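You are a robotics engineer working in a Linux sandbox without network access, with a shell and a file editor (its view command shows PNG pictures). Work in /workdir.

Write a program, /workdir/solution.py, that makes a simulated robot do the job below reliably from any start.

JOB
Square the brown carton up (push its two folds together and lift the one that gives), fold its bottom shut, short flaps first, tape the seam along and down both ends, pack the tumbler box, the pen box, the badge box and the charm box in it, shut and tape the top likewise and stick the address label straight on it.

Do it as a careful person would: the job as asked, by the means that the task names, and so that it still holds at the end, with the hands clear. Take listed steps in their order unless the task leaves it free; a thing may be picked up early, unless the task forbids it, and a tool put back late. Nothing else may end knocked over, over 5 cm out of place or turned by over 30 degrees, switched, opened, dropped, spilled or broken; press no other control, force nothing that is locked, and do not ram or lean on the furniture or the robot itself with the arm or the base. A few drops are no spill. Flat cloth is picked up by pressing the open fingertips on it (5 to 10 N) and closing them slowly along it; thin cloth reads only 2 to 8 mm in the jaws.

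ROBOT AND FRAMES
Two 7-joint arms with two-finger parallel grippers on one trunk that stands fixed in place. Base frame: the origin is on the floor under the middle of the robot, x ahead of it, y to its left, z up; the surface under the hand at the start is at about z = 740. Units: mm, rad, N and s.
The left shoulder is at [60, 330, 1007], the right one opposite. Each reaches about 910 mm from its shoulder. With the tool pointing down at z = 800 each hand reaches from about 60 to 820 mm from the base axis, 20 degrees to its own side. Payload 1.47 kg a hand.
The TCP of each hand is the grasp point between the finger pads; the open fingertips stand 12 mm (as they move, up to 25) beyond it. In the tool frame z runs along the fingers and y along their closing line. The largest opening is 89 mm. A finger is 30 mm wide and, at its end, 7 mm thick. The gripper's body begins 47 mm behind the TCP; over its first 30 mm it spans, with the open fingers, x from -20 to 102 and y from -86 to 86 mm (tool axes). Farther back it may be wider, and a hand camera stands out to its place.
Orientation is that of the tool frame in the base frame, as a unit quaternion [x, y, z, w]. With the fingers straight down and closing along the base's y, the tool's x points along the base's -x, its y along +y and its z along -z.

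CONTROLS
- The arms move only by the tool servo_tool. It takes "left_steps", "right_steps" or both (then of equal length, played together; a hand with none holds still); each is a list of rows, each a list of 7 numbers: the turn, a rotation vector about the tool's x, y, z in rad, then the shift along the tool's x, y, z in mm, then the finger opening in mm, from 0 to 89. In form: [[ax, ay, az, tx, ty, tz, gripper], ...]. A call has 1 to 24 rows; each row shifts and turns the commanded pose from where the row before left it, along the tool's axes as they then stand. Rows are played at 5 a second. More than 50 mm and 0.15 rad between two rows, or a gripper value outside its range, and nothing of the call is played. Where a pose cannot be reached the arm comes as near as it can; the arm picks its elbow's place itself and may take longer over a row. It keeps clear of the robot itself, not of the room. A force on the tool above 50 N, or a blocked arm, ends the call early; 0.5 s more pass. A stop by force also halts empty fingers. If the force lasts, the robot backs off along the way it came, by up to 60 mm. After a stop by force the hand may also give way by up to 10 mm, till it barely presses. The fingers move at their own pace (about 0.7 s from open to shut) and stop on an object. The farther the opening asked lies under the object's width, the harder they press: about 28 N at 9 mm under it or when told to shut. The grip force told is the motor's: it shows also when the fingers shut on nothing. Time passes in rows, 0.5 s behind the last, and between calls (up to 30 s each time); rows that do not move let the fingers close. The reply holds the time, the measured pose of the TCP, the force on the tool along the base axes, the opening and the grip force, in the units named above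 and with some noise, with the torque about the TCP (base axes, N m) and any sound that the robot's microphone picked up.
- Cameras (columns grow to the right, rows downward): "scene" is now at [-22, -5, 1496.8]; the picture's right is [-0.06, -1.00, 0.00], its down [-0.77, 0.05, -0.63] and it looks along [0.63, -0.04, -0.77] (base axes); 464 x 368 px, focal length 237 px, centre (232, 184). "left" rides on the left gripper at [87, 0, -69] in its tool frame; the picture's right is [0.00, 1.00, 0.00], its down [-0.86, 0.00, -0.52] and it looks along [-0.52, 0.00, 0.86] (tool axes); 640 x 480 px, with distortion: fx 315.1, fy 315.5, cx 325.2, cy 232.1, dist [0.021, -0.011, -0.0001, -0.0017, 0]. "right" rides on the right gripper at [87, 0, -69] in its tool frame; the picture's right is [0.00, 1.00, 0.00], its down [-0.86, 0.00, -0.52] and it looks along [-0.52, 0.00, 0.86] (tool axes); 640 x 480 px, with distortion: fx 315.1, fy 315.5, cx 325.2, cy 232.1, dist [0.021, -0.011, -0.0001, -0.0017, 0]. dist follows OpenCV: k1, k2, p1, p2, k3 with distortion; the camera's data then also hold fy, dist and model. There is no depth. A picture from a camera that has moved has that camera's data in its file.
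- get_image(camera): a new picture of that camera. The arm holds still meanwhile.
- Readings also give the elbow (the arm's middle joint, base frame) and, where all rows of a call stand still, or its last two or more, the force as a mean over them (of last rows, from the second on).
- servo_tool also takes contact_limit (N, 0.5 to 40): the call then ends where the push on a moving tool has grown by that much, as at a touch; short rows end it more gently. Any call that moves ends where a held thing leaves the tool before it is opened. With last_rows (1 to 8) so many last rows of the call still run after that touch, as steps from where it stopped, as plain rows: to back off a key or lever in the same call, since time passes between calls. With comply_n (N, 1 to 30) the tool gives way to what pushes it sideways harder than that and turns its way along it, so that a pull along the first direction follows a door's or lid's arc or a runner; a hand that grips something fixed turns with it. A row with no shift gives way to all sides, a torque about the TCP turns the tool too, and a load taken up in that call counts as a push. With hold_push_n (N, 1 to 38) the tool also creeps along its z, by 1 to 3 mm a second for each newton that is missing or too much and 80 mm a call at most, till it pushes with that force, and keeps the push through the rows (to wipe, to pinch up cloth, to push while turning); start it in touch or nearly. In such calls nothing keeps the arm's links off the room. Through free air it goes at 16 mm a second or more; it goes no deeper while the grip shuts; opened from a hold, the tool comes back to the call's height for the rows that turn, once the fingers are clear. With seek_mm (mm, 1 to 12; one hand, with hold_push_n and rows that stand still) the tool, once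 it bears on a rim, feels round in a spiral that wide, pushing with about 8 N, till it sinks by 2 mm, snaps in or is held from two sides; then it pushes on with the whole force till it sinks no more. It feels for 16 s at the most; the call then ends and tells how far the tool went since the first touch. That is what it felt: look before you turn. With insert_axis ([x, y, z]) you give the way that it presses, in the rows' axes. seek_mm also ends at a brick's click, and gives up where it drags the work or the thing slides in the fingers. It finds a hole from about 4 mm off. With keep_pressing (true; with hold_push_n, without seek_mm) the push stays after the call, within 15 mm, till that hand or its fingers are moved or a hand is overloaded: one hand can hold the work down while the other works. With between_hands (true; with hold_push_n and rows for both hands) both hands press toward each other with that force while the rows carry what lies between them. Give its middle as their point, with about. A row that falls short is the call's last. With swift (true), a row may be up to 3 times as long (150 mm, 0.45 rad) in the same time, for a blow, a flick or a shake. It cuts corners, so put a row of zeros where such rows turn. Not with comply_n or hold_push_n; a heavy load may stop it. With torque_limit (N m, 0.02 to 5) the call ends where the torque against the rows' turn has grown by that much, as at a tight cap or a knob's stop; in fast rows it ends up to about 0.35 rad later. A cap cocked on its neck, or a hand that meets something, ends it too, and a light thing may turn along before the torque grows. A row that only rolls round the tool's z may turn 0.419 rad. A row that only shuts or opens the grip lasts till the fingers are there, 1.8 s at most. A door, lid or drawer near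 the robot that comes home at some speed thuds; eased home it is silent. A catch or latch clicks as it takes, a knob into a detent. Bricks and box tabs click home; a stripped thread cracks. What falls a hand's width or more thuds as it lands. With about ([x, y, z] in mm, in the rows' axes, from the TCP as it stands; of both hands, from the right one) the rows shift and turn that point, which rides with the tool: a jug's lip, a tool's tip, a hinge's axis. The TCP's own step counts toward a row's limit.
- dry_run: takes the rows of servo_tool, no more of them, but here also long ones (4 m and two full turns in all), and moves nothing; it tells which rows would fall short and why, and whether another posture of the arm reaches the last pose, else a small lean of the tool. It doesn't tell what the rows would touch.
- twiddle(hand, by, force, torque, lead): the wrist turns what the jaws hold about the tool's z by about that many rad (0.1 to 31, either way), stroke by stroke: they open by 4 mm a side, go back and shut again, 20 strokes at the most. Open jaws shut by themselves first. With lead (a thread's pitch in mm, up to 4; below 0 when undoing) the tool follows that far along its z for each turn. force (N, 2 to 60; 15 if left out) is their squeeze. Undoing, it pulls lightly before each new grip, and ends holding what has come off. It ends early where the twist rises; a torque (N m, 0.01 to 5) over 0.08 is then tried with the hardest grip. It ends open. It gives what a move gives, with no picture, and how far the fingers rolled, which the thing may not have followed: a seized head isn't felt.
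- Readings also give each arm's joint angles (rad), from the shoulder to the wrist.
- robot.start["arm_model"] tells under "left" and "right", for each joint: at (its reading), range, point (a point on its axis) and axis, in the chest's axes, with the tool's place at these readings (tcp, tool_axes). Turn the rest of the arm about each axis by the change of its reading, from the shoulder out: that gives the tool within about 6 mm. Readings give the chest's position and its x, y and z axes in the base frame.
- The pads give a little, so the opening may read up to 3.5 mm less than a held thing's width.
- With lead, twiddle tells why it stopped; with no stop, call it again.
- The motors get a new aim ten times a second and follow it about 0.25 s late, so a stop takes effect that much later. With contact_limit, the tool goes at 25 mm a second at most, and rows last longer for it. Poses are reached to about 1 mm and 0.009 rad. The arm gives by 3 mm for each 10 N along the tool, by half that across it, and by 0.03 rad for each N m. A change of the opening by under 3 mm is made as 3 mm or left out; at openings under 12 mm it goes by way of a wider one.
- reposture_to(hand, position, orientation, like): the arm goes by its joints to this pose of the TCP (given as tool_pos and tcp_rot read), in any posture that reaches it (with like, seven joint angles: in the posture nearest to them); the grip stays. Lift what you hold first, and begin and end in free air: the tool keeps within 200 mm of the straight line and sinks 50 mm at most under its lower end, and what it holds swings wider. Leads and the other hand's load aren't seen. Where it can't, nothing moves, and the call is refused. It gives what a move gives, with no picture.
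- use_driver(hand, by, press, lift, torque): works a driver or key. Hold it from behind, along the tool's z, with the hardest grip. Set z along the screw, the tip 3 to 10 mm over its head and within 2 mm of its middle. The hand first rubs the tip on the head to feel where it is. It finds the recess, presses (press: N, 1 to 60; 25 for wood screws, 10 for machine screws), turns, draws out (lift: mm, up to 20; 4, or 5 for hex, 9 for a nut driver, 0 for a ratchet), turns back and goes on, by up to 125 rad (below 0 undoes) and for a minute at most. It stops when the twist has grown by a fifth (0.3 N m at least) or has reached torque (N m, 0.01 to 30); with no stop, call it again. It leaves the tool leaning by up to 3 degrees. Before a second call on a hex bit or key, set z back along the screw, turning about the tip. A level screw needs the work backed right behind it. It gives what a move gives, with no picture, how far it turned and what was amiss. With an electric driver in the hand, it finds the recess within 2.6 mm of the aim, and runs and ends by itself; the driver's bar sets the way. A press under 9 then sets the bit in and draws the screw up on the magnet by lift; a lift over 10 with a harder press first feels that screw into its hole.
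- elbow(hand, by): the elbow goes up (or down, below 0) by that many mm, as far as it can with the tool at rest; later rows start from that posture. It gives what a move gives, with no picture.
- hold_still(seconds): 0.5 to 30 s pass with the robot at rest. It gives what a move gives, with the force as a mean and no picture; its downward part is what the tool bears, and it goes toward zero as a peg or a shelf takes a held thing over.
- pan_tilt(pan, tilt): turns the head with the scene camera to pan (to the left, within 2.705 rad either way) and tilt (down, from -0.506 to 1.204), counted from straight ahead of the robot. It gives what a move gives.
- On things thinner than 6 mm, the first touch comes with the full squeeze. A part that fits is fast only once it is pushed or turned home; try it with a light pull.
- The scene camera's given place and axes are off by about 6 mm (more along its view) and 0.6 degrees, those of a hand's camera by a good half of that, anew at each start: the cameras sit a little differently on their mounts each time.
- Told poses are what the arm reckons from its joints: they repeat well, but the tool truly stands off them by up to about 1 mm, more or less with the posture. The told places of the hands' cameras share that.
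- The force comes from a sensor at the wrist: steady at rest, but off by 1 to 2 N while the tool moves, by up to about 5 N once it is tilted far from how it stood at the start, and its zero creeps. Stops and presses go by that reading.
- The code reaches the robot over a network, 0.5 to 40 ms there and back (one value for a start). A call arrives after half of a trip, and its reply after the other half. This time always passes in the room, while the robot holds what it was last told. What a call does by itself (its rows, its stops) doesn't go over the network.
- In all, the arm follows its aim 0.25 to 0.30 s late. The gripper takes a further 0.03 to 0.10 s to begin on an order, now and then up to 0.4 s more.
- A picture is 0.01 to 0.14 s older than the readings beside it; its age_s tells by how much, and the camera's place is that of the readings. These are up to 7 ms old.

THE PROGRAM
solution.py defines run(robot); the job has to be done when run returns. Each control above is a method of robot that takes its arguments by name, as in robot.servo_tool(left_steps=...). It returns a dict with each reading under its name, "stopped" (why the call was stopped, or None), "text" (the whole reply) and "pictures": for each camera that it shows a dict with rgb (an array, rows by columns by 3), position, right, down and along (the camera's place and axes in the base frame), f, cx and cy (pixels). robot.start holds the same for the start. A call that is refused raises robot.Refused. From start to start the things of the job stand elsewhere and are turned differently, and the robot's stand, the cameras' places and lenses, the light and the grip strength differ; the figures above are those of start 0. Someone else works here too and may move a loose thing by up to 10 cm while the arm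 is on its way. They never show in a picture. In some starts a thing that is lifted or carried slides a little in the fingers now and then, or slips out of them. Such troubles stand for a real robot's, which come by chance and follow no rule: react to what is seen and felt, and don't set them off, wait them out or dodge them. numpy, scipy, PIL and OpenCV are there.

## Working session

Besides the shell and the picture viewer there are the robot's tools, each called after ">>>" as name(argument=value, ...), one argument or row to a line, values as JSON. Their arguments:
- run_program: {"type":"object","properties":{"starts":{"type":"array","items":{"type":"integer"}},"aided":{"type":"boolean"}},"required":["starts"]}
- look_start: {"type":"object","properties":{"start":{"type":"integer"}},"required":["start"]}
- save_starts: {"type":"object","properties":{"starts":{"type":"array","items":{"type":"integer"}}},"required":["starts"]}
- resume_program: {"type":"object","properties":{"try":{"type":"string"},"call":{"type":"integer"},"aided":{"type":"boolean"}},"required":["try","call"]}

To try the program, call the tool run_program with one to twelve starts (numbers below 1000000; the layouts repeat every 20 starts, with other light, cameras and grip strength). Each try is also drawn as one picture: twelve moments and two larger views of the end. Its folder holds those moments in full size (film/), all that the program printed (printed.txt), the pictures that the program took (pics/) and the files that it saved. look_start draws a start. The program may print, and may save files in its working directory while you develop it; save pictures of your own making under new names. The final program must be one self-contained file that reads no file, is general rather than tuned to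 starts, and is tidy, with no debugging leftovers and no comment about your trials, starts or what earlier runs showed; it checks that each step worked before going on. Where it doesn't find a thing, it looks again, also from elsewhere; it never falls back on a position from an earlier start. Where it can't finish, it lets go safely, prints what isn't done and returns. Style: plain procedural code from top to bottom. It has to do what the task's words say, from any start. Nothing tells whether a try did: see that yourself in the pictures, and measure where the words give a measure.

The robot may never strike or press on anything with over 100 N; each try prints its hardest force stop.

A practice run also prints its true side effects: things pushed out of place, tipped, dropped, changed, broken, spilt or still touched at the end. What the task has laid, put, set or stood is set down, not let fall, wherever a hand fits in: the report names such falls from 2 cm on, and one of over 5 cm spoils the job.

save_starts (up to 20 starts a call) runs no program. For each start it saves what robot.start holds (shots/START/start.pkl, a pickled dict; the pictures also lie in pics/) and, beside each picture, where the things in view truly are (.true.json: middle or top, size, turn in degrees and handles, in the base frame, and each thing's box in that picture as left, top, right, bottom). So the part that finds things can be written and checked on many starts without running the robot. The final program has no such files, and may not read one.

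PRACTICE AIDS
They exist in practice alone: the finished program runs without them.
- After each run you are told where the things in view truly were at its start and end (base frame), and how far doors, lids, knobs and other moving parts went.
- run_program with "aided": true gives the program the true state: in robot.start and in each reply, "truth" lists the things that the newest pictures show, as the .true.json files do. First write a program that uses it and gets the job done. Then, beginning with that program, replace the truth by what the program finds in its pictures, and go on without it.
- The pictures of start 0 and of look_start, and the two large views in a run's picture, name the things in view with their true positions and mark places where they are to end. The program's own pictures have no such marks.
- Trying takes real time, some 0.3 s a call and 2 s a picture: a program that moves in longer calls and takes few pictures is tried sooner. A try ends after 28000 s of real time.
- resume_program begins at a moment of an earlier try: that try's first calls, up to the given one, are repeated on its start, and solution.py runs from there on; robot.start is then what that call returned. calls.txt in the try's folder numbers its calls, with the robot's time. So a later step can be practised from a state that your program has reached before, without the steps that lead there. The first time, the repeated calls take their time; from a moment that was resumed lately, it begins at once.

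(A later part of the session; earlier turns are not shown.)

View /workdir/tmp/m.png

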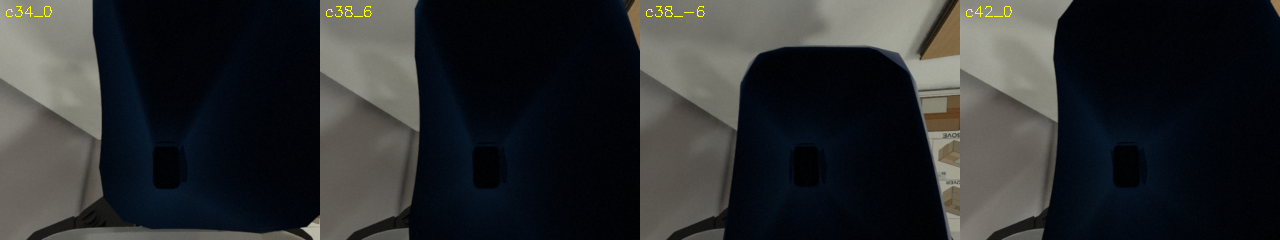

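```bash
cd /workdir/src; wc -l p*.py d0_debug.py; cat p1_motion.py
```

```text
  465 p1_motion.py
  145 p2_vision.py
  148 p3_find.py
  251 p4_boxes.py
  339 p5_carton.py
  254 p6_tape.py
   80 p7_label.py
   38 p8_run.py
   99 d0_debug.py
 1819 total
"""Makes up the order carton, packs it, tapes it and labels it.

Units are mm, N, s and degrees (joints in rad). A pose is (place of the TCP, tool axes, finger opening).
A step that cannot be finished raises RuntimeError with the reason.
"""
import itertools
import re

import cv2
import numpy as np
from scipy.spatial.transform import Rotation

X, Y, Z = np.eye(3)
HANDS = ('left', 'right')
SIDE = {'left': 1, 'right': -1}
TABLE = 740
EASY_POSTURE = np.array([0.6, -0.3, -0.4, 2.0, -0.2, 1.3, 0.0])
PARTS = {'gun': [((-88, -16), (135, 24, 48)), ((35, 10), (100, 100, 60)), ((110, -35), (100, 50, 60))],
         'label block': [((0, 0), (58, 96, 90)), ((0, 0), (117, 78, 92)), ((0, 0), (76, 116, 12))]}

state = {}      # the robot, its last readings and what each hand was last told
things = {}     # name -> upright block on the table: place 'at', heading 'turn' and 'size'


# ---------------------------------------------------------------- geometry

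def sin(angle):
    return np.sin(np.radians(angle))


def cos(angle):
    return np.cos(np.radians(angle))


def unit(vector):
    return np.asarray(vector, float) / np.linalg.norm(vector)


def heading(angle):
    return np.array([cos(angle), sin(angle), 0.0])


def bearing(vector):
    return np.degrees(np.arctan2(vector[1], vector[0]))


def wrap(angle, period=360):
    return (angle + period / 2) % period - period / 2


def spin(axis, angle):
    return Rotation.from_rotvec(unit(axis) * np.radians(angle)).as_matrix()


def frame(along, camera_side):
    """Tool axes with the fingers along one direction and the camera toward another."""
    z = unit(along)
    x = unit(camera_side - z * (camera_side @ z))
    return np.column_stack([x, np.cross(z, x), z])


def point(place, height):
    return np.array([place[0], place[1], height], float)


def block(place, turn, size):
    return {'at': point(place, TABLE), 'turn': turn, 'size': np.array(size, float)}


def finger_length(opening):
    """How far the fingertips stand beyond the TCP."""
    return np.interp(opening, [0, 30, 45, 60, 75, 89], [25, 24.3, 23, 21, 17.5, 12])


def tips_at(place, axes, opening):
    return place - finger_length(opening) * axes[:, 2], axes, opening


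def tips_on(place, normal, axes, opening):
    """The pose in which the fingertips, their middle over a place, just touch a face with that normal."""
    stand_off = 15 * abs(normal @ axes[:, 0]) + (7 + opening / 2) * abs(normal @ axes[:, 1])
    return tips_at(place + stand_off * normal, axes, opening)


def shifted(pose, by):
    return (pose[0] + by, *pose[1:])


def opened(pose, opening):
    return pose[0], pose[1], opening


def between(start, goal, count):
    turn = Rotation.from_matrix(start[1].T @ goal[1]).as_rotvec()
    return [(start[0] + (goal[0] - start[0]) * k / count,
             start[1] @ Rotation.from_rotvec(turn * k / count).as_matrix(), goal[2]) for k in range(1, count + 1)]


def apart(one, other):
    """Distance and angle between two poses."""
    return np.linalg.norm(one[0] - other[0]), np.degrees(Rotation.from_matrix(one[1].T @ other[1]).magnitude())


def rows_needed(start, goal, step, twist):
    distance, angle = apart(start, goal)
    return int(max(distance / step, angle / twist)) + 1


def filled_in(path):
    poses = [path[0]]
    for start, goal in zip(path, path[1:]):
        poses += between(start, goal, rows_needed(start, goal, 40, 8))
    return poses


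# ---------------------------------------------------------------- room to move

def hand_points(opening, load=()):
    """Points on the skin of the hand and of what it carries, in tool axes."""
    tip, half = finger_length(opening), opening / 2
    parts = [((-15, 15), (half, half + 8), (tip - 22, tip)), ((-15, 15), (half, half + 16), (tip - 42, tip - 22)),
             ((-15, 15), (0, half + 42), (-47, -33)), ((-30, 30), (0, 52), (-150, -47)),
             ((30, 105), (0, 16), (-95, -62)), ((-58, -30), (0, 25), (-115, -80)), ((-40, 40), (0, 40), (-285, -150))]
    points = []
    for part in parts:
        ticks = [np.linspace(low, high, int((high - low) / 28) + 2) for low, high in part]
        points.append(np.stack(np.meshgrid(*ticks), -1).reshape(-1, 3))
    points = np.vstack(points)
    return np.vstack([points, points * [1, -1, 1], np.reshape(load, (-1, 3))])


def gaps(points, blocks):
    """The distance of each point from the nearest block, below 0 inside."""
    nearest = np.full(points.shape[:-1], 999.0)
    for thing in blocks:
        along, offset = heading(thing['turn']), points - thing['at']
        outside = np.stack([abs(offset @ along) - thing['size'][0] / 2,
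                            abs(offset @ np.cross(Z, along)) - thing['size'][1] / 2, offset[..., 2] - thing['size'][2]])
        nearest = np.minimum(nearest, np.linalg.norm(np.maximum(outside, 0), axis=0) + np.minimum(outside.max(0), 0))
    return nearest


def parts_of(name, thing):
    return [block(thing['at'] + spin(Z, thing['turn']) @ point(middle, 0), thing['turn'], size)
            for middle, size in PARTS.get(name, [((0, 0), thing['size'])])]


def others(*names):
    return state['fixtures'] + [part for name, thing in things.items() if name not in names for part in parts_of(name, thing)]


def swept(poses, load=()):
    return np.vstack([place + hand_points(opening, load) @ axes.T for place, axes, opening in poses])


def points_of(thing):
    """Points all through a block."""
    ticks = [np.linspace(-side / 2, side / 2, int(side / 25) + 2) for side in thing['size']]
    local = np.stack(np.meshgrid(*ticks), -1).reshape(-1, 3) + thing['size'][2] / 2 * Z
    return thing['at'] + local @ spin(Z, thing['turn']).T


def clearance(poses, blocks, load=()):
    return gaps(swept(poses, load), blocks).min()


# ---------------------------------------------------------------- the arms' joints

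def arm_chain(hand, postures):
    """Tool place, tool axes, joint places and joint axes for each row of joint angles."""
    model = state['model'][hand]
    axes, origin = np.tile(np.eye(3), (len(postures), 1, 1)), np.tile(state['chest'], (len(postures), 1))
    places, directions = [], []
    for axis, place, angle in zip(model['axis'], model['point'], (postures - model['at']).T[:, :, None, None]):
        places.append(axes @ place + origin)
        directions.append(axes @ axis)
        skew = np.cross(np.eye(3), unit(axis))
        axes = axes @ (np.eye(3) + np.sin(angle) * skew + (1 - np.cos(angle)) * (skew @ skew))
        origin = places[-1] - axes @ place
    return axes @ model['tcp'] + origin, axes @ model['tool_axes'].T, np.stack(places, 1), np.stack(directions, 1)


def solve_arm(hand, pose, postures, rounds):
    """Draws each posture to the pose by the least change; gives the postures, their misses and joint places."""
    limits = state['model'][hand]['range']
    for _ in range(rounds):
        place, axes, joints, directions = arm_chain(hand, postures)
        error = np.c_[(pose[0] - place) / 300, np.cross(axes, pose[1], axisa=1, axisb=0).sum(1) / 2]
        jacobian = np.concatenate([np.cross(directions, place[:, None] - joints) / 300, directions], 2)
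        normal = jacobian.transpose(0, 2, 1) @ jacobian + 1e-3 * np.eye(6)
        change = (jacobian @ np.linalg.solve(normal, error[..., None]))[..., 0]
        change *= np.minimum(1, 0.4 / (1e-9 + abs(change).max(1)))[:, None]
        postures = np.clip(postures + change, *limits.T)
    place, axes, joints, _ = arm_chain(hand, postures)
    return postures, np.linalg.norm(pose[0] - place, axis=1) + 100 * np.linalg.norm(axes - pose[1], axis=(1, 2)), joints


def ease(hand, postures, path):
    """How well the arm follows a path from each posture: about its least margin to a joint limit, in rad."""
    low, high = state['model'][hand]['range'].T
    score = np.full(len(postures), 0.5)
    for pose in filled_in(path):
        after, miss, joints = solve_arm(hand, pose, postures, 3)
        forearm = np.linspace(joints[:, 3], joints[:, 5], 5)
        score = np.min([score, np.minimum(after - low, high - after).min(1) - np.maximum(0, miss - 2) / 10,
                        0.9 - abs(after - postures).max(1), (joints[:, 3, 2] - 880) / 300,
                        (gaps(forearm, others()).min(0) - 50) / 100], axis=0)
        postures = after
    return score


def postures_for(hand, path, count=120):
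    """Postures at the start of a path, each with its ease."""
    seeds = np.random.default_rng(0).uniform(-1, 1, (count, 7)) * [1.2, 0.8, 1.2, 0.6, 2.8, 1.5, 2.8]
    postures, miss, _ = solve_arm(hand, path[0], EASY_POSTURE + seeds, 30)
    postures = postures[miss < 2]
    return postures, ease(hand, postures, path) if len(postures) else np.zeros(0)


def reachable(hand, path, margin=0.15):
    if any(stretch(hand, pose) > 730 for pose in path):
        return False
    return max(postures_for(hand, path, 60)[1], default=0) > margin


def shoulder(hand):
    return state['chest'] + state['model'][hand]['point'][0]


def stretch(hand, pose):
    """The distance of the wrist from the shoulder."""
    return np.linalg.norm(pose[0] - 247 * pose[1][:, 2] - shoulder(hand))


# ---------------------------------------------------------------- readings and moves

def note(reply):
    state['readings'].update(reply)
    return reply


def reading(hand, name):
    return np.array(state['readings'][hand + '_' + name], float)


def measured(hand):
    return reading(hand, 'tool_pos'), Rotation.from_quat(reading(hand, 'tcp_rot')).as_matrix(), state['aim'][hand][2]


def aim(hand):
    return state['aim'][hand]


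def force(hand):
    return reading(hand, 'contact_force')


def wait(seconds):
    note(state['robot'].hold_still(seconds=seconds))


def begin(robot):
    state.update(robot=robot, readings=dict(robot.start), chest=np.array(robot.start['chest position'], float),
                 aim={hand: (None, None, 89) for hand in HANDS}, load={hand: () for hand in HANDS}, sounds=[], fixtures=[],
                 camera_error={hand: np.zeros(3) for hand in HANDS}, tints={camera: [] for camera in (*HANDS, 'scene')})
    things.clear()
    state['model'] = {hand: {key: np.array(value, float) for key, value in robot.start['arm_model'][hand].items()}
                      for hand in HANDS}
    state['aim'] = {hand: measured(hand) for hand in HANDS}


def rows_of(poses):
    return [np.r_[Rotation.from_matrix(a[1].T @ b[1]).as_rotvec(), a[1].T @ (b[0] - a[0]), b[2]].tolist()
            for a, b in zip(poses, poses[1:])]


def move(paths, step=40, twist=7.5, resumes=4, **limits):
    """Takes one hand or both through their lists of poses. Gives why it was stopped, or None.

    The robot also stops where open fingertips lose touch with a thing; then the move goes on.
    """
    poses = {hand: [aim(hand)] for hand in paths}
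    for goals in zip(*paths.values()):
        count = max(rows_needed(poses[hand][-1], goal, step, twist) for hand, goal in zip(paths, goals))
        for hand, goal in zip(paths, goals):
            poses[hand] += between(poses[hand][-1], goal, count)
    for first in range(0, min(map(len, poses.values())) - 1, 24):
        rows = {}
        for hand in paths:
            part = poses[hand][first:first + 25]
            rows[hand + '_steps'] = rows_of(part)
            state['aim'][hand] = part[-1]
        reply = note(state['robot'].servo_tool(**rows, **limits))
        state['sounds'].append(reply['text'].partition('heard')[2])
        if reply['stopped']:
            state['aim'] = {hand: measured(hand) for hand in HANDS}
            lost = re.search(r'row (\d+) \((\w+) hand\): the held thing left', reply['stopped'])
            if lost and resumes and not len(state['load'][lost[2]]):
                return move({hand: poses[hand][first + int(lost[1]):] for hand in paths}, step, twist, resumes - 1, **limits)
            return reply['stopped']
        for hand in paths:
            distance, angle = apart(aim(hand), measured(hand))
            if max(distance, 2 * angle) > 10 + 3 * np.linalg.norm(force(hand)):
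                state['aim'][hand] = measured(hand)
                return 'the %s arm fell short' % hand
    return None


def go(hand, *path, **options):
    return move({hand: path}, **options)


def insist(stopped):
    if stopped:
        raise RuntimeError('a move was stopped: ' + stopped)


def both(pose_of, *stages, **options):
    """Moves both hands through the same stages; pose_of(hand, *stage) is a hand's pose at a stage."""
    return move({hand: [pose_of(hand, *stage) for stage in stages] for hand in HANDS}, **options)


def bear_down(hand, pose, newtons):
    """Presses down at a pose with that force; gives how far above the pose the hand stays."""
    depth = 0
    for _ in range(7):
        go(hand, shifted(pose, -depth * Z), step=8)
        missing = newtons - force(hand)[2]
        if abs(missing) < 2:
            break
        depth += np.clip(0.6 * missing, -7, 7)
    return measured(hand)[0][2] - pose[0][2]


def back_off(hand, *path):
    """A move away from a touch, slow at first."""
    stopped = go(hand, path[0], step=15)
    return go(hand, *path) if stopped or path[1:] else None


def set_jaws(hand, opening):
    if go(hand, opened(aim(hand), opening)):
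        go(hand, opened(aim(hand), opening))


def raised(hand, pose, height):
    """The pose lifted to a height, and drawn toward the shoulder as far as the arm's length demands."""
    pose = shifted(pose, max(0, height - pose[0][2]) * Z)
    for _ in range(40):
        if stretch(hand, pose) > 670:
            pose = shifted(pose, 10 * unit(point(shoulder(hand) - pose[0] + 247 * pose[1][:, 2], 0)))
    return pose


def way_over(hand, start, goal):
    """The lowest way from one pose to another that keeps the hand and its load off everything."""
    load = state['load'][hand]
    room = min(25, clearance([start, goal], others(), load) - 2)
    way = [start, goal]
    for height in range(880, 1240, 50):
        if clearance(filled_in(way), others(), load) >= room:
            break
        way = [start, raised(hand, start, height), opened(raised(hand, goal, height), goal[2]), goal]
    return way


def swing_room(hand, posture):
    """The hand's least clearance while the joints turn evenly to a posture."""
    places, axes, _, _ = arm_chain(hand, np.linspace(reading(hand, 'joint angles'), posture, 16))
    return clearance([(place, axis, 89) for place, axis in zip(places, axes)], others(), state['load'][hand])


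def swing(hand, posture, halvings=2):
    """Turns the joints evenly to a posture, in halves where the robot refuses the whole swing."""
    place, axes, _, _ = arm_chain(hand, posture[None])
    try:
        note(state['robot'].reposture_to(hand=hand, position=place[0].tolist(), like=posture.tolist(),
                                         orientation=Rotation.from_matrix(axes[0]).as_quat().tolist()))
    except state['robot'].Refused:
        halfway = (reading(hand, 'joint angles') + posture) / 2
        return halvings > 0 and swing(hand, halfway, halvings - 1) and swing(hand, posture, halvings - 1)
    state['aim'][hand] = measured(hand)
    return True


def swing_like(hand, pose, posture):
    """Turns the arm by its joints to a pose or above it, in about the given posture, if there is room for that."""
    goals = [solve_arm(hand, shifted(pose, height * Z), posture[None], 30)[0][0] for height in (0, 100, 200)]
    return any(swing_room(hand, goal) > 25 and swing(hand, goal) for goal in goals)


def swing_to(hand, path, tried):
    """Turns the arm by its joints to the start of a path, into a posture not yet tried that can follow the rest."""
    room = min(35, swing_room(hand, reading(hand, 'joint angles')) - 3)
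    postures, scores = postures_for(hand, path)
    costs = (0.03 * abs(postures - reading(hand, 'joint angles')).sum(1) + 0.05 * abs(postures - EASY_POSTURE)[:, :4].sum(1)
             - scores)
    refused = []
    for posture in [postures[index] for index in np.argsort(costs) if scores[index] > 0.05]:
        if any(abs(posture - other).max() < 0.5 for other in tried + refused) or swing_room(hand, posture) < room:
            continue
        if swing(hand, posture):
            tried.append(posture)
            return True
        refused.append(posture)
        if len(refused) > 3:
            break
    return False


def change_posture(hand, path, tried):
    """High above the table, swings the arm into a posture from which it can follow the path, and goes to its start."""
    reach_of_load = np.linalg.norm(np.reshape(state['load'][hand], (-1, 3)), axis=1).max(initial=0)
    height = TABLE + 100 + max(170, things['carton']['size'][2] if 'carton' in things else 0, reach_of_load)
    if aim(hand)[0][2] < height - 30:
        go(hand, raised(hand, aim(hand), height))
    home = (np.array([380, 400 * SIDE[hand], height]), *path[0][1:])
    places = [home, path[0]] if reach_of_load else [path[0], home]
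    for toward in (0, 90, -90):
        for entry in [raised(hand, pose, height + more) for more in (0, 150) for pose in places]:
            way = way_over(hand, entry, path[0])
            if swing_to(hand, way + path[1:], tried):
                return go(hand, *way)
        swing_to(hand, [(home[0] + 130 * Z, frame(X - Z, heading(toward)), 89)], [])
    return go(hand, *way_over(hand, aim(hand), path[0]))


def can_follow(hand, path):
    """Whether the arm as it stands gets along a path, both by its model and by the robot's dry run."""
    poses = [aim(hand), *path]
    return (ease(hand, reading(hand, 'joint angles')[None], poses)[0] > 0.03
            and 'fall short' not in state['robot'].dry_run(**{hand + '_steps': rows_of(poses)[:24]})['text'])


def travel(hand, *path):
    """Brings the hand through free air to the first pose of a path, in a posture that can follow the rest.

    Gives why it was stopped, or None.
    """
    path, stopped, tried = list(path), 'short', []
    way = way_over(hand, aim(hand), path[0])
    if ease(hand, reading(hand, 'joint angles')[None], way + path[1:])[0] > 0.12:
        stopped = go(hand, *way[1:])
    for _ in range(4):
        arrived = not stopped and (len(path) == 1 or can_follow(hand, path[1:]))
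        blocked = stopped and 'short' not in stopped
        if arrived or blocked:
            break
        stopped = change_posture(hand, path, tried)
    return stopped


def set_elbow(hand, height):
    note(state['robot'].elbow(hand=hand, by=float(np.clip(height - reading(hand, 'elbow')[2], -300, 300))))


def bring_both(pose_of, *stages):
    for hand in HANDS:
        insist(travel(hand, *[pose_of(hand, *stage) for stage in stages]))


def park(hand):
    """Takes the hand to its own side, out of the other's way and out of the head camera's view."""
    place = np.array([330, 520 * SIDE[hand] - 60, 1020.0])
    travel(hand, (place, frame(-Z + 0.4 * X, heading(-60 * SIDE[hand])), aim(hand)[2]))
```

```bash
cd /workdir/src; cat p2_vision.py p3_find.py
```

```text
# ---------------------------------------------------------------- pictures

# Hue, hue tolerance and least and most saturation, after white balance.
COLOURS = {'carton': (32, 9, 0.27, 0.57), 'tape': (30, 9, 0.6, 0.9), 'gun': (217, 14, 0.3, 1),
           'tumbler box': (179, 14, 0.3, 1), 'pen box': (334, 20, 0.16, 0.7), 'badge box': (50, 8, 0.42, 1),
           'charm box': (267, 18, 0.2, 1)}
CAMERA_AT = np.array([87, 0, -69])


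def white_of(camera, rgb):
    """The colour of the table, the brightest large thing in view; its tint is that of most of the camera's pictures."""
    pixels = rgb.reshape(-1, 3).astype(float)
    weakest = pixels.min(1)
    low, high = np.percentile(weakest, [75, 95])
    white = np.median(pixels[(weakest >= low) & (weakest <= high)], 0)
    state['tints'][camera].append(unit(white))
    return np.median(state['tints'][camera], 0) * np.linalg.norm(white)


def picture(camera):
    shot = state['robot'].get_image(camera=camera)['pictures'][camera]
    lens = np.array([[shot['f'], 0, shot['cx']], [0, shot.get('fy', shot['f']), shot['cy']], [0, 0, 1]])
    rgb = cv2.undistort(shot['rgb'], lens, np.array(shot.get('dist', np.zeros(5)), float))
    rgb = cv2.GaussianBlur((rgb / white_of(camera, shot['rgb'])).astype(np.float32), (0, 0), 0.7)
    hue, saturation, value = cv2.split(cv2.cvtColor(rgb, cv2.COLOR_RGB2HSV))
    error = measured(camera)[1] @ state['camera_error'][camera] if camera in HANDS else 0
    return {'place': np.array(shot['position'], float) - error, 'hue': hue, 'saturation': saturation, 'value': value,
            'matrix': lens @ np.array([shot['right'], shot['down'], shot['along']], float)}


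def project(view, points):
    image = (np.asarray(points, float) - view['place']) @ view['matrix'].T
    return image[..., :2] / np.maximum(image[..., 2:], 20)


def back_project(view, pixel, height):
    ray = np.linalg.solve(view['matrix'], [*pixel, 1])
    return view['place'] + ray * (height - view['place'][2]) / ray[2]


def sample(view, image, points):
    """The values of an image where these points show in it; 0 outside."""
    pixels = project(view, points).astype(np.float32).reshape(-1, np.shape(points)[-2], 2)
    return cv2.remap(image.astype(np.float32), pixels, None, cv2.INTER_LINEAR).reshape(np.shape(points)[:-1])


def coloured(view, name):
    hue, tolerance, least, most = COLOURS[name]
    return ((abs(wrap(view['hue'] - hue)) < tolerance) & (view['saturation'] > least) & (view['saturation'] < most)
            & (view['value'] > 0.14))


def plain(view):
    return (view['saturation'] < 0.13) & (view['value'] > 0.42)


def evidence_of(view, name):
    """1 where a pixel has the thing's colour, -1 where it shows the background, 0 where it tells nothing."""
    lettering = np.ones((view['value'].shape[1] // 100 | 1,) * 2, np.uint8)
    if name == 'label block':
        dark = ((view['value'] < 0.48) & (view['saturation'] < 0.35)).astype(np.uint8)
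        for hand in HANDS:
            skin = swept([measured(hand)])
            skin = skin[(skin - view['place']) @ view['matrix'][2] > 40]
            dark[silhouette(view, [(skin, 1)] if len(skin) else [], 0, 0) > 0] = 0
        return (dark + cv2.morphologyEx(dark, cv2.MORPH_OPEN, lettering)) / np.float32(2) - (view['value'] > 0.48)
    if name == 'label':
        member, background = plain(view), coloured(view, 'carton') | coloured(view, 'tape')
    else:
        member = cv2.morphologyEx(coloured(view, name).astype(np.uint8), cv2.MORPH_CLOSE, lettering) > 0
        background = plain(view) | coloured(view, 'carton')
    return member.astype(np.float32) - (background & ~member)


def cuboid(size, middle=(0, 0), foot=0):
    return np.array([[middle[0] + i * size[0] / 2, middle[1] + j * size[1] / 2, foot + k * size[2]]
                     for i in (-1, 1) for j in (-1, 1) for k in (0, 1)])


def silhouette(view, shape, at, turn):
    """A shape is a list of convex parts, each (corners, shade); shade 0 hides what was drawn before."""
    canvas = np.zeros(view['value'].shape, np.uint8)
    axes = np.array([heading(turn), heading(turn + 90), Z])
    for corners, shade in shape:
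        pixels = np.clip(project(view, at + corners @ axes), -3000, 3000)
        cv2.fillConvexPoly(canvas, cv2.convexHull((16 * pixels).round().astype(np.int32)), shade, shift=4)
    return canvas


def fit(view, evidence, shape, at, turn, first=16, last=0.5):
    """Slides and turns a shape till it covers the most evidence; gives that sum, the place and the heading."""
    lever = np.linalg.norm(np.vstack([corners for corners, _ in shape])[:, :2], axis=1).max()
    moves = [(i, j, k) for i in (0, -1, 1) for j in (0, -1, 1) for k in (0, -1, 1)]
    step = first
    while True:
        tries = [(at + step * (i * heading(turn) + j * heading(turn + 90)), turn + np.degrees(k * step / lever))
                 for i, j, k in moves]
        masks = [silhouette(view, shape, *placing) for placing in tries]
        sums = [cv2.mean(evidence, mask)[0] * cv2.countNonZero(mask) for mask in masks]
        best = int(np.argmax(sums))
        at, turn = tries[best]
        if best == 0 and step <= last:
            return sums[0], at, turn
        step /= 1 if best else 2


def match(view, name, shapes, at, turns):
    """The best fit among shapes and headings near a place. Its 'seen' is the share of it that shows as it should."""
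    evidence = evidence_of(view, name)
    soft = cv2.GaussianBlur(evidence, (0, 0), evidence.shape[1] / 450)
    rough = [(*fit(view, soft, shape, at, turn, last=4), index) for index, shape in enumerate(shapes) for turn in turns]
    tipped_odds = 0.88 if name in BOXES else 1
    _, at, turn, index = max(rough, key=lambda result: result[0] * (tipped_odds if result[3] else 1))
    total, at, turn = fit(view, soft, shapes[index], at, turn, first=4)
    inside = evidence[silhouette(view, shapes[index], at, turn) > 0]
    pixels = project(view, at + shapes[index][0][0] @ [heading(turn), heading(turn + 90), Z])
    whole = ((pixels > -8) & (pixels < np.array(evidence.shape[::-1]) + 8)).all()
    return {'at': at, 'turn': turn, 'shape': index, 'sum': total, 'whole': whole, 'seen': inside.mean() if inside.size else 0}


def blobs(view, name, height):
    """Where patches of a thing's colour lie on the work table, the largest first."""
    _, _, stats, middles = cv2.connectedComponentsWithStats((evidence_of(view, name) > 0.5).astype(np.uint8))
    order = [i for i in 1 + np.argsort(-stats[1:, cv2.CC_STAT_AREA]) if stats[i, cv2.CC_STAT_AREA] >= 8]
    places = [point(back_project(view, middles[i], TABLE + height), TABLE) for i in order]
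    return [place for place in places if on_table(place)]


def on_table(place, margin=0):
    near, left = state['table']
    return near + margin < place[0] < near + 680 - margin and left - 1250 + margin < place[1] < left - margin


def find_table(view):
    """The x of the work table's near edge and the y of its left edge."""
    xs, ys = np.arange(120, 800, 4.0), np.arange(-300, 700, 4.0)
    grid = np.stack([*np.meshgrid(xs, ys, indexing='ij'), np.full((len(xs), len(ys)), TABLE)], -1)
    top = cv2.morphologyEx((sample(view, plain(view), grid) > 0.5).astype(np.uint8), cv2.MORPH_OPEN, np.ones((3, 3)))
    _, labels, stats, _ = cv2.connectedComponentsWithStats(top)
    top = labels == 1 + np.argmax(stats[1:, cv2.CC_STAT_AREA])
    near = np.percentile([xs[column.argmax()] for column in top[:, (ys > -150) & (ys < 280)].T if column.any()], 30)
    left = np.median([ys[::-1][row.argmax()] for row in top[(xs > near + 20) & (xs < near + 300), ::-1] if row.any()])
    return near, left


# ---------------------------------------------------------------- finding things

BOXES = {'tumbler box': (160, 56, 56), 'pen box': (155, 32, 24), 'badge box': (56, 56, 30), 'charm box': (70, 48, 24)}
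FLAT = (410, 272, 13)
LENGTH, WIDTH = 247, 177
LABEL = (114, 76)


def solid(size):
    return size, [(cuboid(size), 1)]


def forms_of(name):
    """The ways in which a thing can show, each a size and a shape."""
    if name == 'carton':
        return state['carton forms']
    if name == 'gun':
        hub = np.array([np.array([33.5, 12, 57]) + 36 * heading(angle) for angle in range(0, 360, 15)])
        return [((310, 126, 60), [(cuboid((123, 19, 31), (-87, -13), 16), 1), (hub, 1)])]
    if name == 'label block':
        return [((117, 104, 92), [(cuboid((58, 96, 89)), 1), (cuboid((76, 116, 12)), 1), (cuboid((117, 78, 0), foot=90), 0)])]
    a, b, c = BOXES[name]
    return [solid(size) for size in dict.fromkeys([(a, b, c), (a, c, b), (b, c, a)])]


def spot(view, name):
    """The best match of a thing in a picture as a block, or None."""
    sizes, shapes = zip(*forms_of(name))
    turns = range(0, 360 if name == 'gun' else 180, 45)
    places = blobs(view, name, sizes[0][2] / 2)[:{'gun': 3, 'label block': 6}.get(name, 1)]
    matches = [match(view, name, shapes, place, turns) for place in places]
    matches = [found for found in matches if found['seen'] > 0.15 and on_table(found['at'])]
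    if not matches:
        return None
    best = max(matches, key=lambda found: found['sum'] * found['seen'])
    return dict(block(best['at'], best['turn'], sizes[best['shape']]), form=best['shape'],
                clear=best['whole'] and best['seen'] > 0.7)


def viewpoint(target, distance, side, tilt):
    """The pose from which the hand's camera sees a target, a little above its picture's middle."""
    axes = frame(heading(side) * sin(tilt + 24) - Z * cos(tilt + 24), heading(side))
    return target - distance * (heading(side) * sin(tilt) - Z * cos(tilt)) - axes @ CAMERA_AT, axes, 89


def look(hand, target, distance, tilt=0, aside=0):
    """A picture from as near to that tilt as the arm and the things around allow."""
    side = bearing(target - shoulder(hand)) + aside
    tilts = [*range(tilt, 60, 5), *range(tilt - 5, -30, -5)]
    poses = [viewpoint(target, distance + more, side, other) for more in (0, 80) for other in tilts]
    for pose in poses:
        if 300 < stretch(hand, pose) < 680 and clearance([pose], others()) > 30:
            make_way(hand, pose)
            travel(hand, pose)
            break
    return picture(hand)


def make_way(hand, *poses):
    """Parks the other hand if it is near these poses and not at work."""
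    other = HANDS[hand == 'left']
    forearm = np.linspace(aim(other)[0], reading(other, 'elbow'), 6)
    near = min(np.linalg.norm(forearm - pose[0], axis=1).min() for pose in poses) < 400
    if near and np.linalg.norm(force(other)) < 5:
        park(other)


def nearer_hand(place):
    return 'left' if place[1] > -60 else 'right'


def search_places():
    near, left = state['table']
    return [np.array([near + x, left - y, TABLE]) for y in (230, 600, 970) for x in (400, 150)]


def find(name):
    """Looks where a thing was last, then where the head camera shows it, then all over the table."""
    height = forms_of(name)[0][0][2]
    distance, tilt = {'carton': (400 if height < 50 else 310, 0), 'label block': (280, 25)}.get(name, (330, 0))
    for target in ([things[name]['at']] if name in things else []) + [None] + search_places():
        if target is None:
            found = spot(picture('scene'), name)
            if not found:
                continue
            target = found['at']
        for aside in (0, 0, 50, -50):
            view = look(nearer_hand(target), point(target, TABLE + height), distance, tilt, aside)
            found = spot(view, name)
            if not found:
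                break
            if found['clear']:
                things[name] = found
                if np.linalg.norm(found['at'] - target) < 60:
                    return view
            target = found['at']
    raise RuntimeError('the %s was not found' % name)


def find_flat_carton():
    """Its heading points to the fold that lies 170 mm from the slot in the upper layer."""
    state['carton forms'] = [solid(FLAT)]
    view = find('carton')
    carton = things['carton']
    along, across = heading(carton['turn']), heading(carton['turn'] + 90)
    lines = np.array([[carton['at'] + 12 * Z + a * along + b * across for b in np.r_[-128:-58:4, 58:128:4]]
                      for a in np.r_[-47:-22, 23:48]])
    light = sample(view, view['value'], lines).mean(1).reshape(2, -1)
    darkness = 1 - light.min(1) / np.median(light, axis=1)
    carton['turn'] = 90 + wrap(carton['turn'] + 180 * (darkness[0] > darkness[1]) - 90)


def true_up_camera():
    """Two looks at the carton from opposite sides tell how far the right camera sits off its given place."""
    carton, places = things['carton'], []
    for aside in (90, -90):
        found = spot(look('right', carton['at'] + carton['size'][2] * Z, 300, 0, aside), 'carton')
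        places += [found['at']] if found and found['clear'] else []
    if len(places) == 2 and np.linalg.norm(places[1] - places[0]) < 25:
        state['camera_error']['right'] += measured('right')[1].T @ (places[1] - places[0]) / 2
        carton['at'] = np.mean(places, axis=0)


def survey():
    """Finds the table and all that stands on it."""
    for hand in HANDS:
        park(hand)
    view = picture('scene')
    near, left = state['table'] = find_table(view)
    state['fixtures'] = [block((near + 660 + step / 2, left - 620), 0, (400 - step, 460, 45 + 1.4 * step))
                         for step in range(0, 170, 32)]       # the poster that leans at the back
    state['carton forms'] = [solid(FLAT)]
    for name in ('carton', 'gun', 'label block', *BOXES):
        found = spot(view, name)
        if found:
            things[name] = found
    find('gun')
    find_flat_carton()
    find('label block')
    view = look('left', np.array([near + 290, left - 280, TABLE]), 430)
    for name in BOXES:
        found = spot(view, name)
        if found and found['clear'] and found['form'] == 0:
            things[name] = found
        else:
            find(name)
```

```bash
cd /workdir/src; cat p4_boxes.py p8_run.py
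```

```text
# ---------------------------------------------------------------- carrying boxes

def grip_on(box, grasp, wider=0):
    """A grasp is the camera's side from the box's heading, the lean and the shift toward that side."""
    side, lean, shift = grasp
    toward = heading(box['turn'] + side)
    axes = frame(-Z * cos(lean) - toward * sin(lean), toward)
    width = box['size'][int(side % 180 == 0)]
    tips = box['at'] + shift * toward + (max(4, box['size'][2] - 32) + 15 * abs(sin(lean))) * Z
    return opened(tips_at(tips, axes, width), min(89, width + wider))


def over(pose, height=110):
    return shifted(pose, -height * pose[1][:, 2])


def grasps_of(box):
    for side in (0, 180, 90, 270):
        length, width = box['size'][:2] if side % 180 == 0 else box['size'][1::-1]
        if width < 75:
            for shift in (0, -30, 30, -55, 55) if length > 100 else (0,):
                for lean in (0, -15, 15, -30, -42):
                    yield side, lean, shift


def grip_room(hand, name, box, grasp):
    """The clearance of a grasp from all other things, or 0 if it is beyond the arm."""
    pose = grip_on(box, grasp, 22)
    if not 300 < max(stretch(hand, pose), stretch(hand, over(pose))) < 700:
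        return 0
    return clearance([over(pose, height) for height in (0, 25, 50, 80, 110)], others(name))


def grip_path(box, grasp):
    return [over(grip_on(box, grasp, 22)), grip_on(box, grasp, 22)]


def packing_grasps(name, box):
    """In the carton the camera has to point inward, and the hand has to lean away from the end wall."""
    lean, handy = (0, 70) if box['size'][0] > 100 else (15, -15)
    sides = (0, 180, 90, 270) if box['size'][0] == box['size'][1] else (0, 180)
    grasps = [(side, lean, 0) for side in sides if grip_room('right', name, box, (side, lean, 0)) > 7]
    return sorted(grasps, key=lambda grasp: abs(wrap(box['turn'] + grasp[0] - handy)))


def is_free(name, goal):
    body, (near, left) = points_of(goal), state['table']
    return body[:, 0].min() > near + 20 and body[:, 1].max() < left - 20 and gaps(body, others(name)).min() > 25


def hemmed_in(name, box):
    """Whether the carton, once it stands at the work place, would keep both hands from gripping a box."""
    carton = [block(state['work place'], WORK_TURN, (LENGTH, WIDTH, 188))]
    return gaps(points_of(box), carton).min() < 75 and not any(
        grip_room(hand, name, box, grasp) > 10 and clearance(filled_in(grip_path(box, grasp)), carton) > 10
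        for hand in HANDS for grasp in grasps_of(box))


def plan_move(name):
    """A hand, a grasp and a free place outside the room for the work, within the right hand's reach if possible."""
    box, (near, left) = things[name], state['table']
    options = [(grip_room(hand, name, box, grasp), hand, grasp) for hand in HANDS for grasp in grasps_of(box)]
    options = sorted((option for option in options if option[0] > 5),
                     key=lambda option: abs(option[2][1]) / 10 + abs(option[2][2]) / 20 - min(option[0], 15))
    goals = [block((x, y), turn, box['size']) for x in np.arange(near + 60, near + 430, 30)
             for y in np.arange(-150, left - 60, 30) for turn in range(0, 180, 30)]
    goals.sort(key=lambda goal: abs(np.linalg.norm((goal['at'] - shoulder('right'))[:2]) - 560))
    fallback = None
    for goal in goals if options else []:
        if not is_free(name, goal) or gaps(state['work room'], [goal]).min() < 20 or hemmed_in(name, goal):
            continue
        handy = packing_grasps(name, goal)
        for _, hand, grasp in options[:12] if handy or not fallback else []:
            if (grip_room(hand, name, goal, grasp) > 10 and reachable(hand, grip_path(box, grasp))
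                    and reachable(hand, grip_path(goal, grasp))):
                fallback = hand, grasp, goal
                if handy:
                    return fallback
                break
    return fallback


def plan_slide(name):
    """A hand and the path of its fingertips, on top of a box that cannot be gripped, to a place where it can."""
    box = things[name]
    room = min(8, gaps(points_of(box), others(name)).min() - 1)
    for shift in [distance * heading(toward) for distance in (40, 80, 120, 160, 200) for toward in range(60, 301, 15)]:
        goal = dict(box, at=box['at'] + shift)
        if (not is_free(name, goal) or gaps(points_of(box) + np.linspace(0, shift, 9)[:, None], others(name)).min() < room
                or max(grip_room(hand, name, goal, grasp) for hand in HANDS for grasp in grasps_of(goal)) < 18):
            continue
        options = []
        for hand, lean, aside, camera in itertools.product(HANDS, (15, 30, 45), (0, -35, 35), (0, 90, -90)):
            outward = bearing(box['at'] - shoulder(hand)) + aside
            axes = frame(heading(outward) * sin(lean) - Z * cos(lean), heading(outward + camera))
            first = tips_on(box['at'] + box['size'][2] * Z, Z, axes, 0)
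            path = [shifted(first, 30 * Z), first, shifted(first, shift)]
            if max(stretch(hand, pose) for pose in path) < 700:
                options.append((clearance(filled_in(path), others(name)), hand, path))
        for room_for_hand, hand, path in sorted(options, key=lambda option: -min(option[0], 25))[:4]:
            if room_for_hand > 6 and reachable(hand, path):
                return hand, path
    raise RuntimeError('the %s cannot be reached or has no free place' % name)


def seize(hand, name, grasp, onward):
    """Takes a box after a last look at it. False if it was not there or did not stay in the jaws."""
    box = things[name]
    make_way(hand, grip_on(box, grasp), *onward)
    insist(travel(hand, *grip_path(box, grasp)))
    found = spot(picture(hand), name)
    if not found or found['form'] != box['form'] or np.linalg.norm(found['at'] - box['at']) > 15:
        return False
    period = 90 if box['size'][0] == box['size'][1] else 180
    if found['clear']:
        box.update(at=found['at'], turn=box['turn'] + wrap(found['turn'] - box['turn'], period))
    grip, width = grip_on(box, grasp, 22), grip_on(box, grasp)[2]
    if not (go(hand, over(grip), over(grip, 25 + box['size'][2] / 2), step=25) or go(hand, grip, contact_limit=8)):
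        set_jaws(hand, width - 9)
        grip = opened(grip, width - 9)
        if holds(hand, width) and not go(hand, over(grip, 20), step=7) and not go(hand, over(grip)) and holds(hand, width):
            state['load'][hand] = (points_of(things.pop(name)) - grip[0]) @ grip[1]
            return True
    set_jaws(hand, min(89, width + 22))
    back_off(hand, over(aim(hand)))
    return False


def holds(hand, width):
    return abs(reading(hand, 'width') + 1 - width) < 5 and reading(hand, 'finger_force') > 8


def lower(hand, pose):
    """Lowers what the hand holds till it stands. Gives how far above the pose that was."""
    if not go(hand, shifted(pose, 12 * Z), contact_limit=5):
        go(hand, shifted(pose, -36 * Z), step=1.5, contact_limit=4)
    return measured(hand)[0][2] - pose[0][2]


def release(hand, opening):
    set_jaws(hand, min(89, opening))
    state['load'][hand] = ()


def carry(name, hand, grasp, goal, entry, slack):
    """Carries a box to a place, which it comes down to from the height entry.

    If it is stopped more than slack above that place, it goes back to where it stood.
    """
    source, width = things[name], grip_on(goal, grasp)[2]
    place = grip_on(goal, grasp, -9)
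    above = shifted(place, (entry - goal['at'][2]) * Z)
    if not seize(hand, name, grasp, [above]):
        return
    if (travel(hand, above, place) or not holds(hand, width) or lower(hand, place) > slack) and holds(hand, width):
        back_off(hand, raised(hand, aim(hand), above[0][2]))
        goal, place = source, grip_on(source, grasp, -9)
        above = shifted(place, 70 * Z)
        insist(travel(hand, above, place))
        lower(hand, place)
    release(hand, width + 9)
    back_off(hand, shifted(aim(hand), max(0, above[0][2] + 40 - aim(hand)[0][2]) * Z))
    things[name] = dict(goal, form=source['form'])


def move_aside(name):
    plan = plan_move(name)
    if plan:
        carry(name, *plan, TABLE + 70, 18)
    else:
        hand, (above, first, last) = plan_slide(name)
        make_way(hand, first, last)
        insist(travel(hand, above, first, last))
        bear_down(hand, first, 7)
        go(hand, shifted(aim(hand), last[0] - first[0]), step=8)
        back_off(hand, shifted(aim(hand), 30 * Z))
        things[name]['at'] = things[name]['at'] + last[0] - first[0]
    find(name)


def clear_work_room(points):
    """Moves the boxes that stand in the room which the next steps need."""
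    state['work room'] = points[points[:, 2] < TABLE + 90]
    for _ in range(10):
        in_the_way = [name for name in BOXES if gaps(state['work room'], [things[name]]).min() < 8 or hemmed_in(name, things[name])]
        if not in_the_way:
            return
        move_aside(in_the_way[0])
    raise RuntimeError('the boxes could not be moved out of the way')


# ---------------------------------------------------------------- packing

def in_carton(along, across, height):
    """A point from the carton's middle: along its seam, across it away from the robot, and at a height."""
    carton = things['carton']
    return point(carton['at'] + along * heading(carton['turn']) + across * heading(carton['turn'] - 90), height)


def push_to_near_wall():
    """Slides the tumbler box from the middle of the carton to its near wall, which makes room for the others."""
    along, across = heading(things['carton']['turn']), heading(things['carton']['turn'] - 90)
    path = [tips_at(in_carton(-33, place, height), frame(-Z * cos(tilt) + across * sin(tilt), along), 0)
            for place, height, tilt in ((52, 960, 20), (52, 810, 20), (52, 785, 20), (42, 782, 14), (34, 778, 6),
                                        (26, 772, 0), (15, 770, -5), (0, 770, -8), (-17, 770, -8), (-8, 775, -4), (0, 980, 0))]
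    insist(travel('right', *path))
    if not go('right', path[1], step=15) and not go('right', path[2], contact_limit=6):
        go('right', *path[3:-2], step=5, contact_limit=10)
        back_off('right', path[-2])
    back_off('right', shifted(aim('right'), (1005 - aim('right')[0][2]) * Z))


def inside(name):
    """Whether a box shows within the carton's walls, seen from above."""
    view = look('right', in_carton(0, 0, TABLE + 187), 260)
    floor = np.array([[in_carton(along, across, TABLE + 40) for along in range(-120, 121, 4)] for across in range(-84, 85, 4)])
    return 16 * sample(view, coloured(view, name), floor).sum() > 500


def pack(name, along, height):
    """Sets a box down in the carton; the long ones go to its right end and the small ones to its left."""
    across = {'tumbler box': -4, 'pen box': 12}.get(name, 0)
    for _ in range(8):
        box = things[name]
        if box['size'][2] > 60:
            raise RuntimeError('the %s stands on end' % name)
        grasp = next((grasp for grasp in packing_grasps(name, box) if reachable('right', grip_path(box, grasp))), None)
        if grasp is None:
            move_aside(name)
            continue
        goal = dict(box, at=in_carton(along, across, height), turn=things['carton']['turn'] - 180 * (along > 0) - grasp[0])
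        carry(name, 'right', grasp, goal, TABLE + 220, TABLE + 102 - height - box['size'][2])
        if inside(name):
            return things.pop(name)
        things[name] = box
        find_carton()
        find(name)
    raise RuntimeError('the %s could not be packed' % name)


def pack_boxes():
    floor = TABLE + 7
    state['work room'] = points_of(dict(things['carton'], size=things['carton']['size'] + 20))
    pack('tumbler box', -33, floor)
    push_to_near_wall()
    pack('pen box', -33, floor)
    badge = pack('badge box', 82, floor)
    pack('charm box', 74, floor + badge['size'][2])
    find_carton()


# ---------------------------------------------------------------- the job

def let_go():
    """Sets down whatever is still held and takes both hands away."""
    if state.get('carton held'):
        move({hand: [shifted(aim(hand), (TABLE + 60 - aim(hand)[0][2]) * Z)] for hand in HANDS}, contact_limit=5)
        release_carton()
    if 'gun home' in state and len(state['load']['right']):
        lay_gun_down()
    for hand in HANDS:
        if len(state['load'][hand]):
            lower(hand, shifted(aim(hand), (TABLE + 50 - aim(hand)[0][2]) * Z))
            release(hand, reading(hand, 'width') + 12)
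        back_off(hand, raised(hand, aim(hand), 1020))
        park(hand)


def run(robot):
    begin(robot)
    steps = [('finding the things', survey), ('choosing a place to work', choose_work_place),
             ('squaring the carton up', square_up), ('standing it on its top flaps', stand_carton),
             ('folding the bottom', fold_flaps, INVERTED), ('taping the bottom', tape_seam, INVERTED),
             ('turning the carton over', flip_carton), ('packing the boxes', pack_boxes),
             ('folding the top', fold_flaps, UPRIGHT), ('taping the top', tape_seam, UPRIGHT),
             ('sticking the label on', stick_label)]
    try:
        while steps:
            steps[0][1](*steps[0][2:])
            steps.pop(0)
        print('The carton is packed, taped and labelled.')
    except Exception as trouble:
        print('Stopped: %s. Not done: %s.' % (trouble, ', '.join(step[0] for step in steps)))
    try:
        let_go()
    except Exception as trouble:
        print('The hands could not be parked: %s.' % trouble)
```

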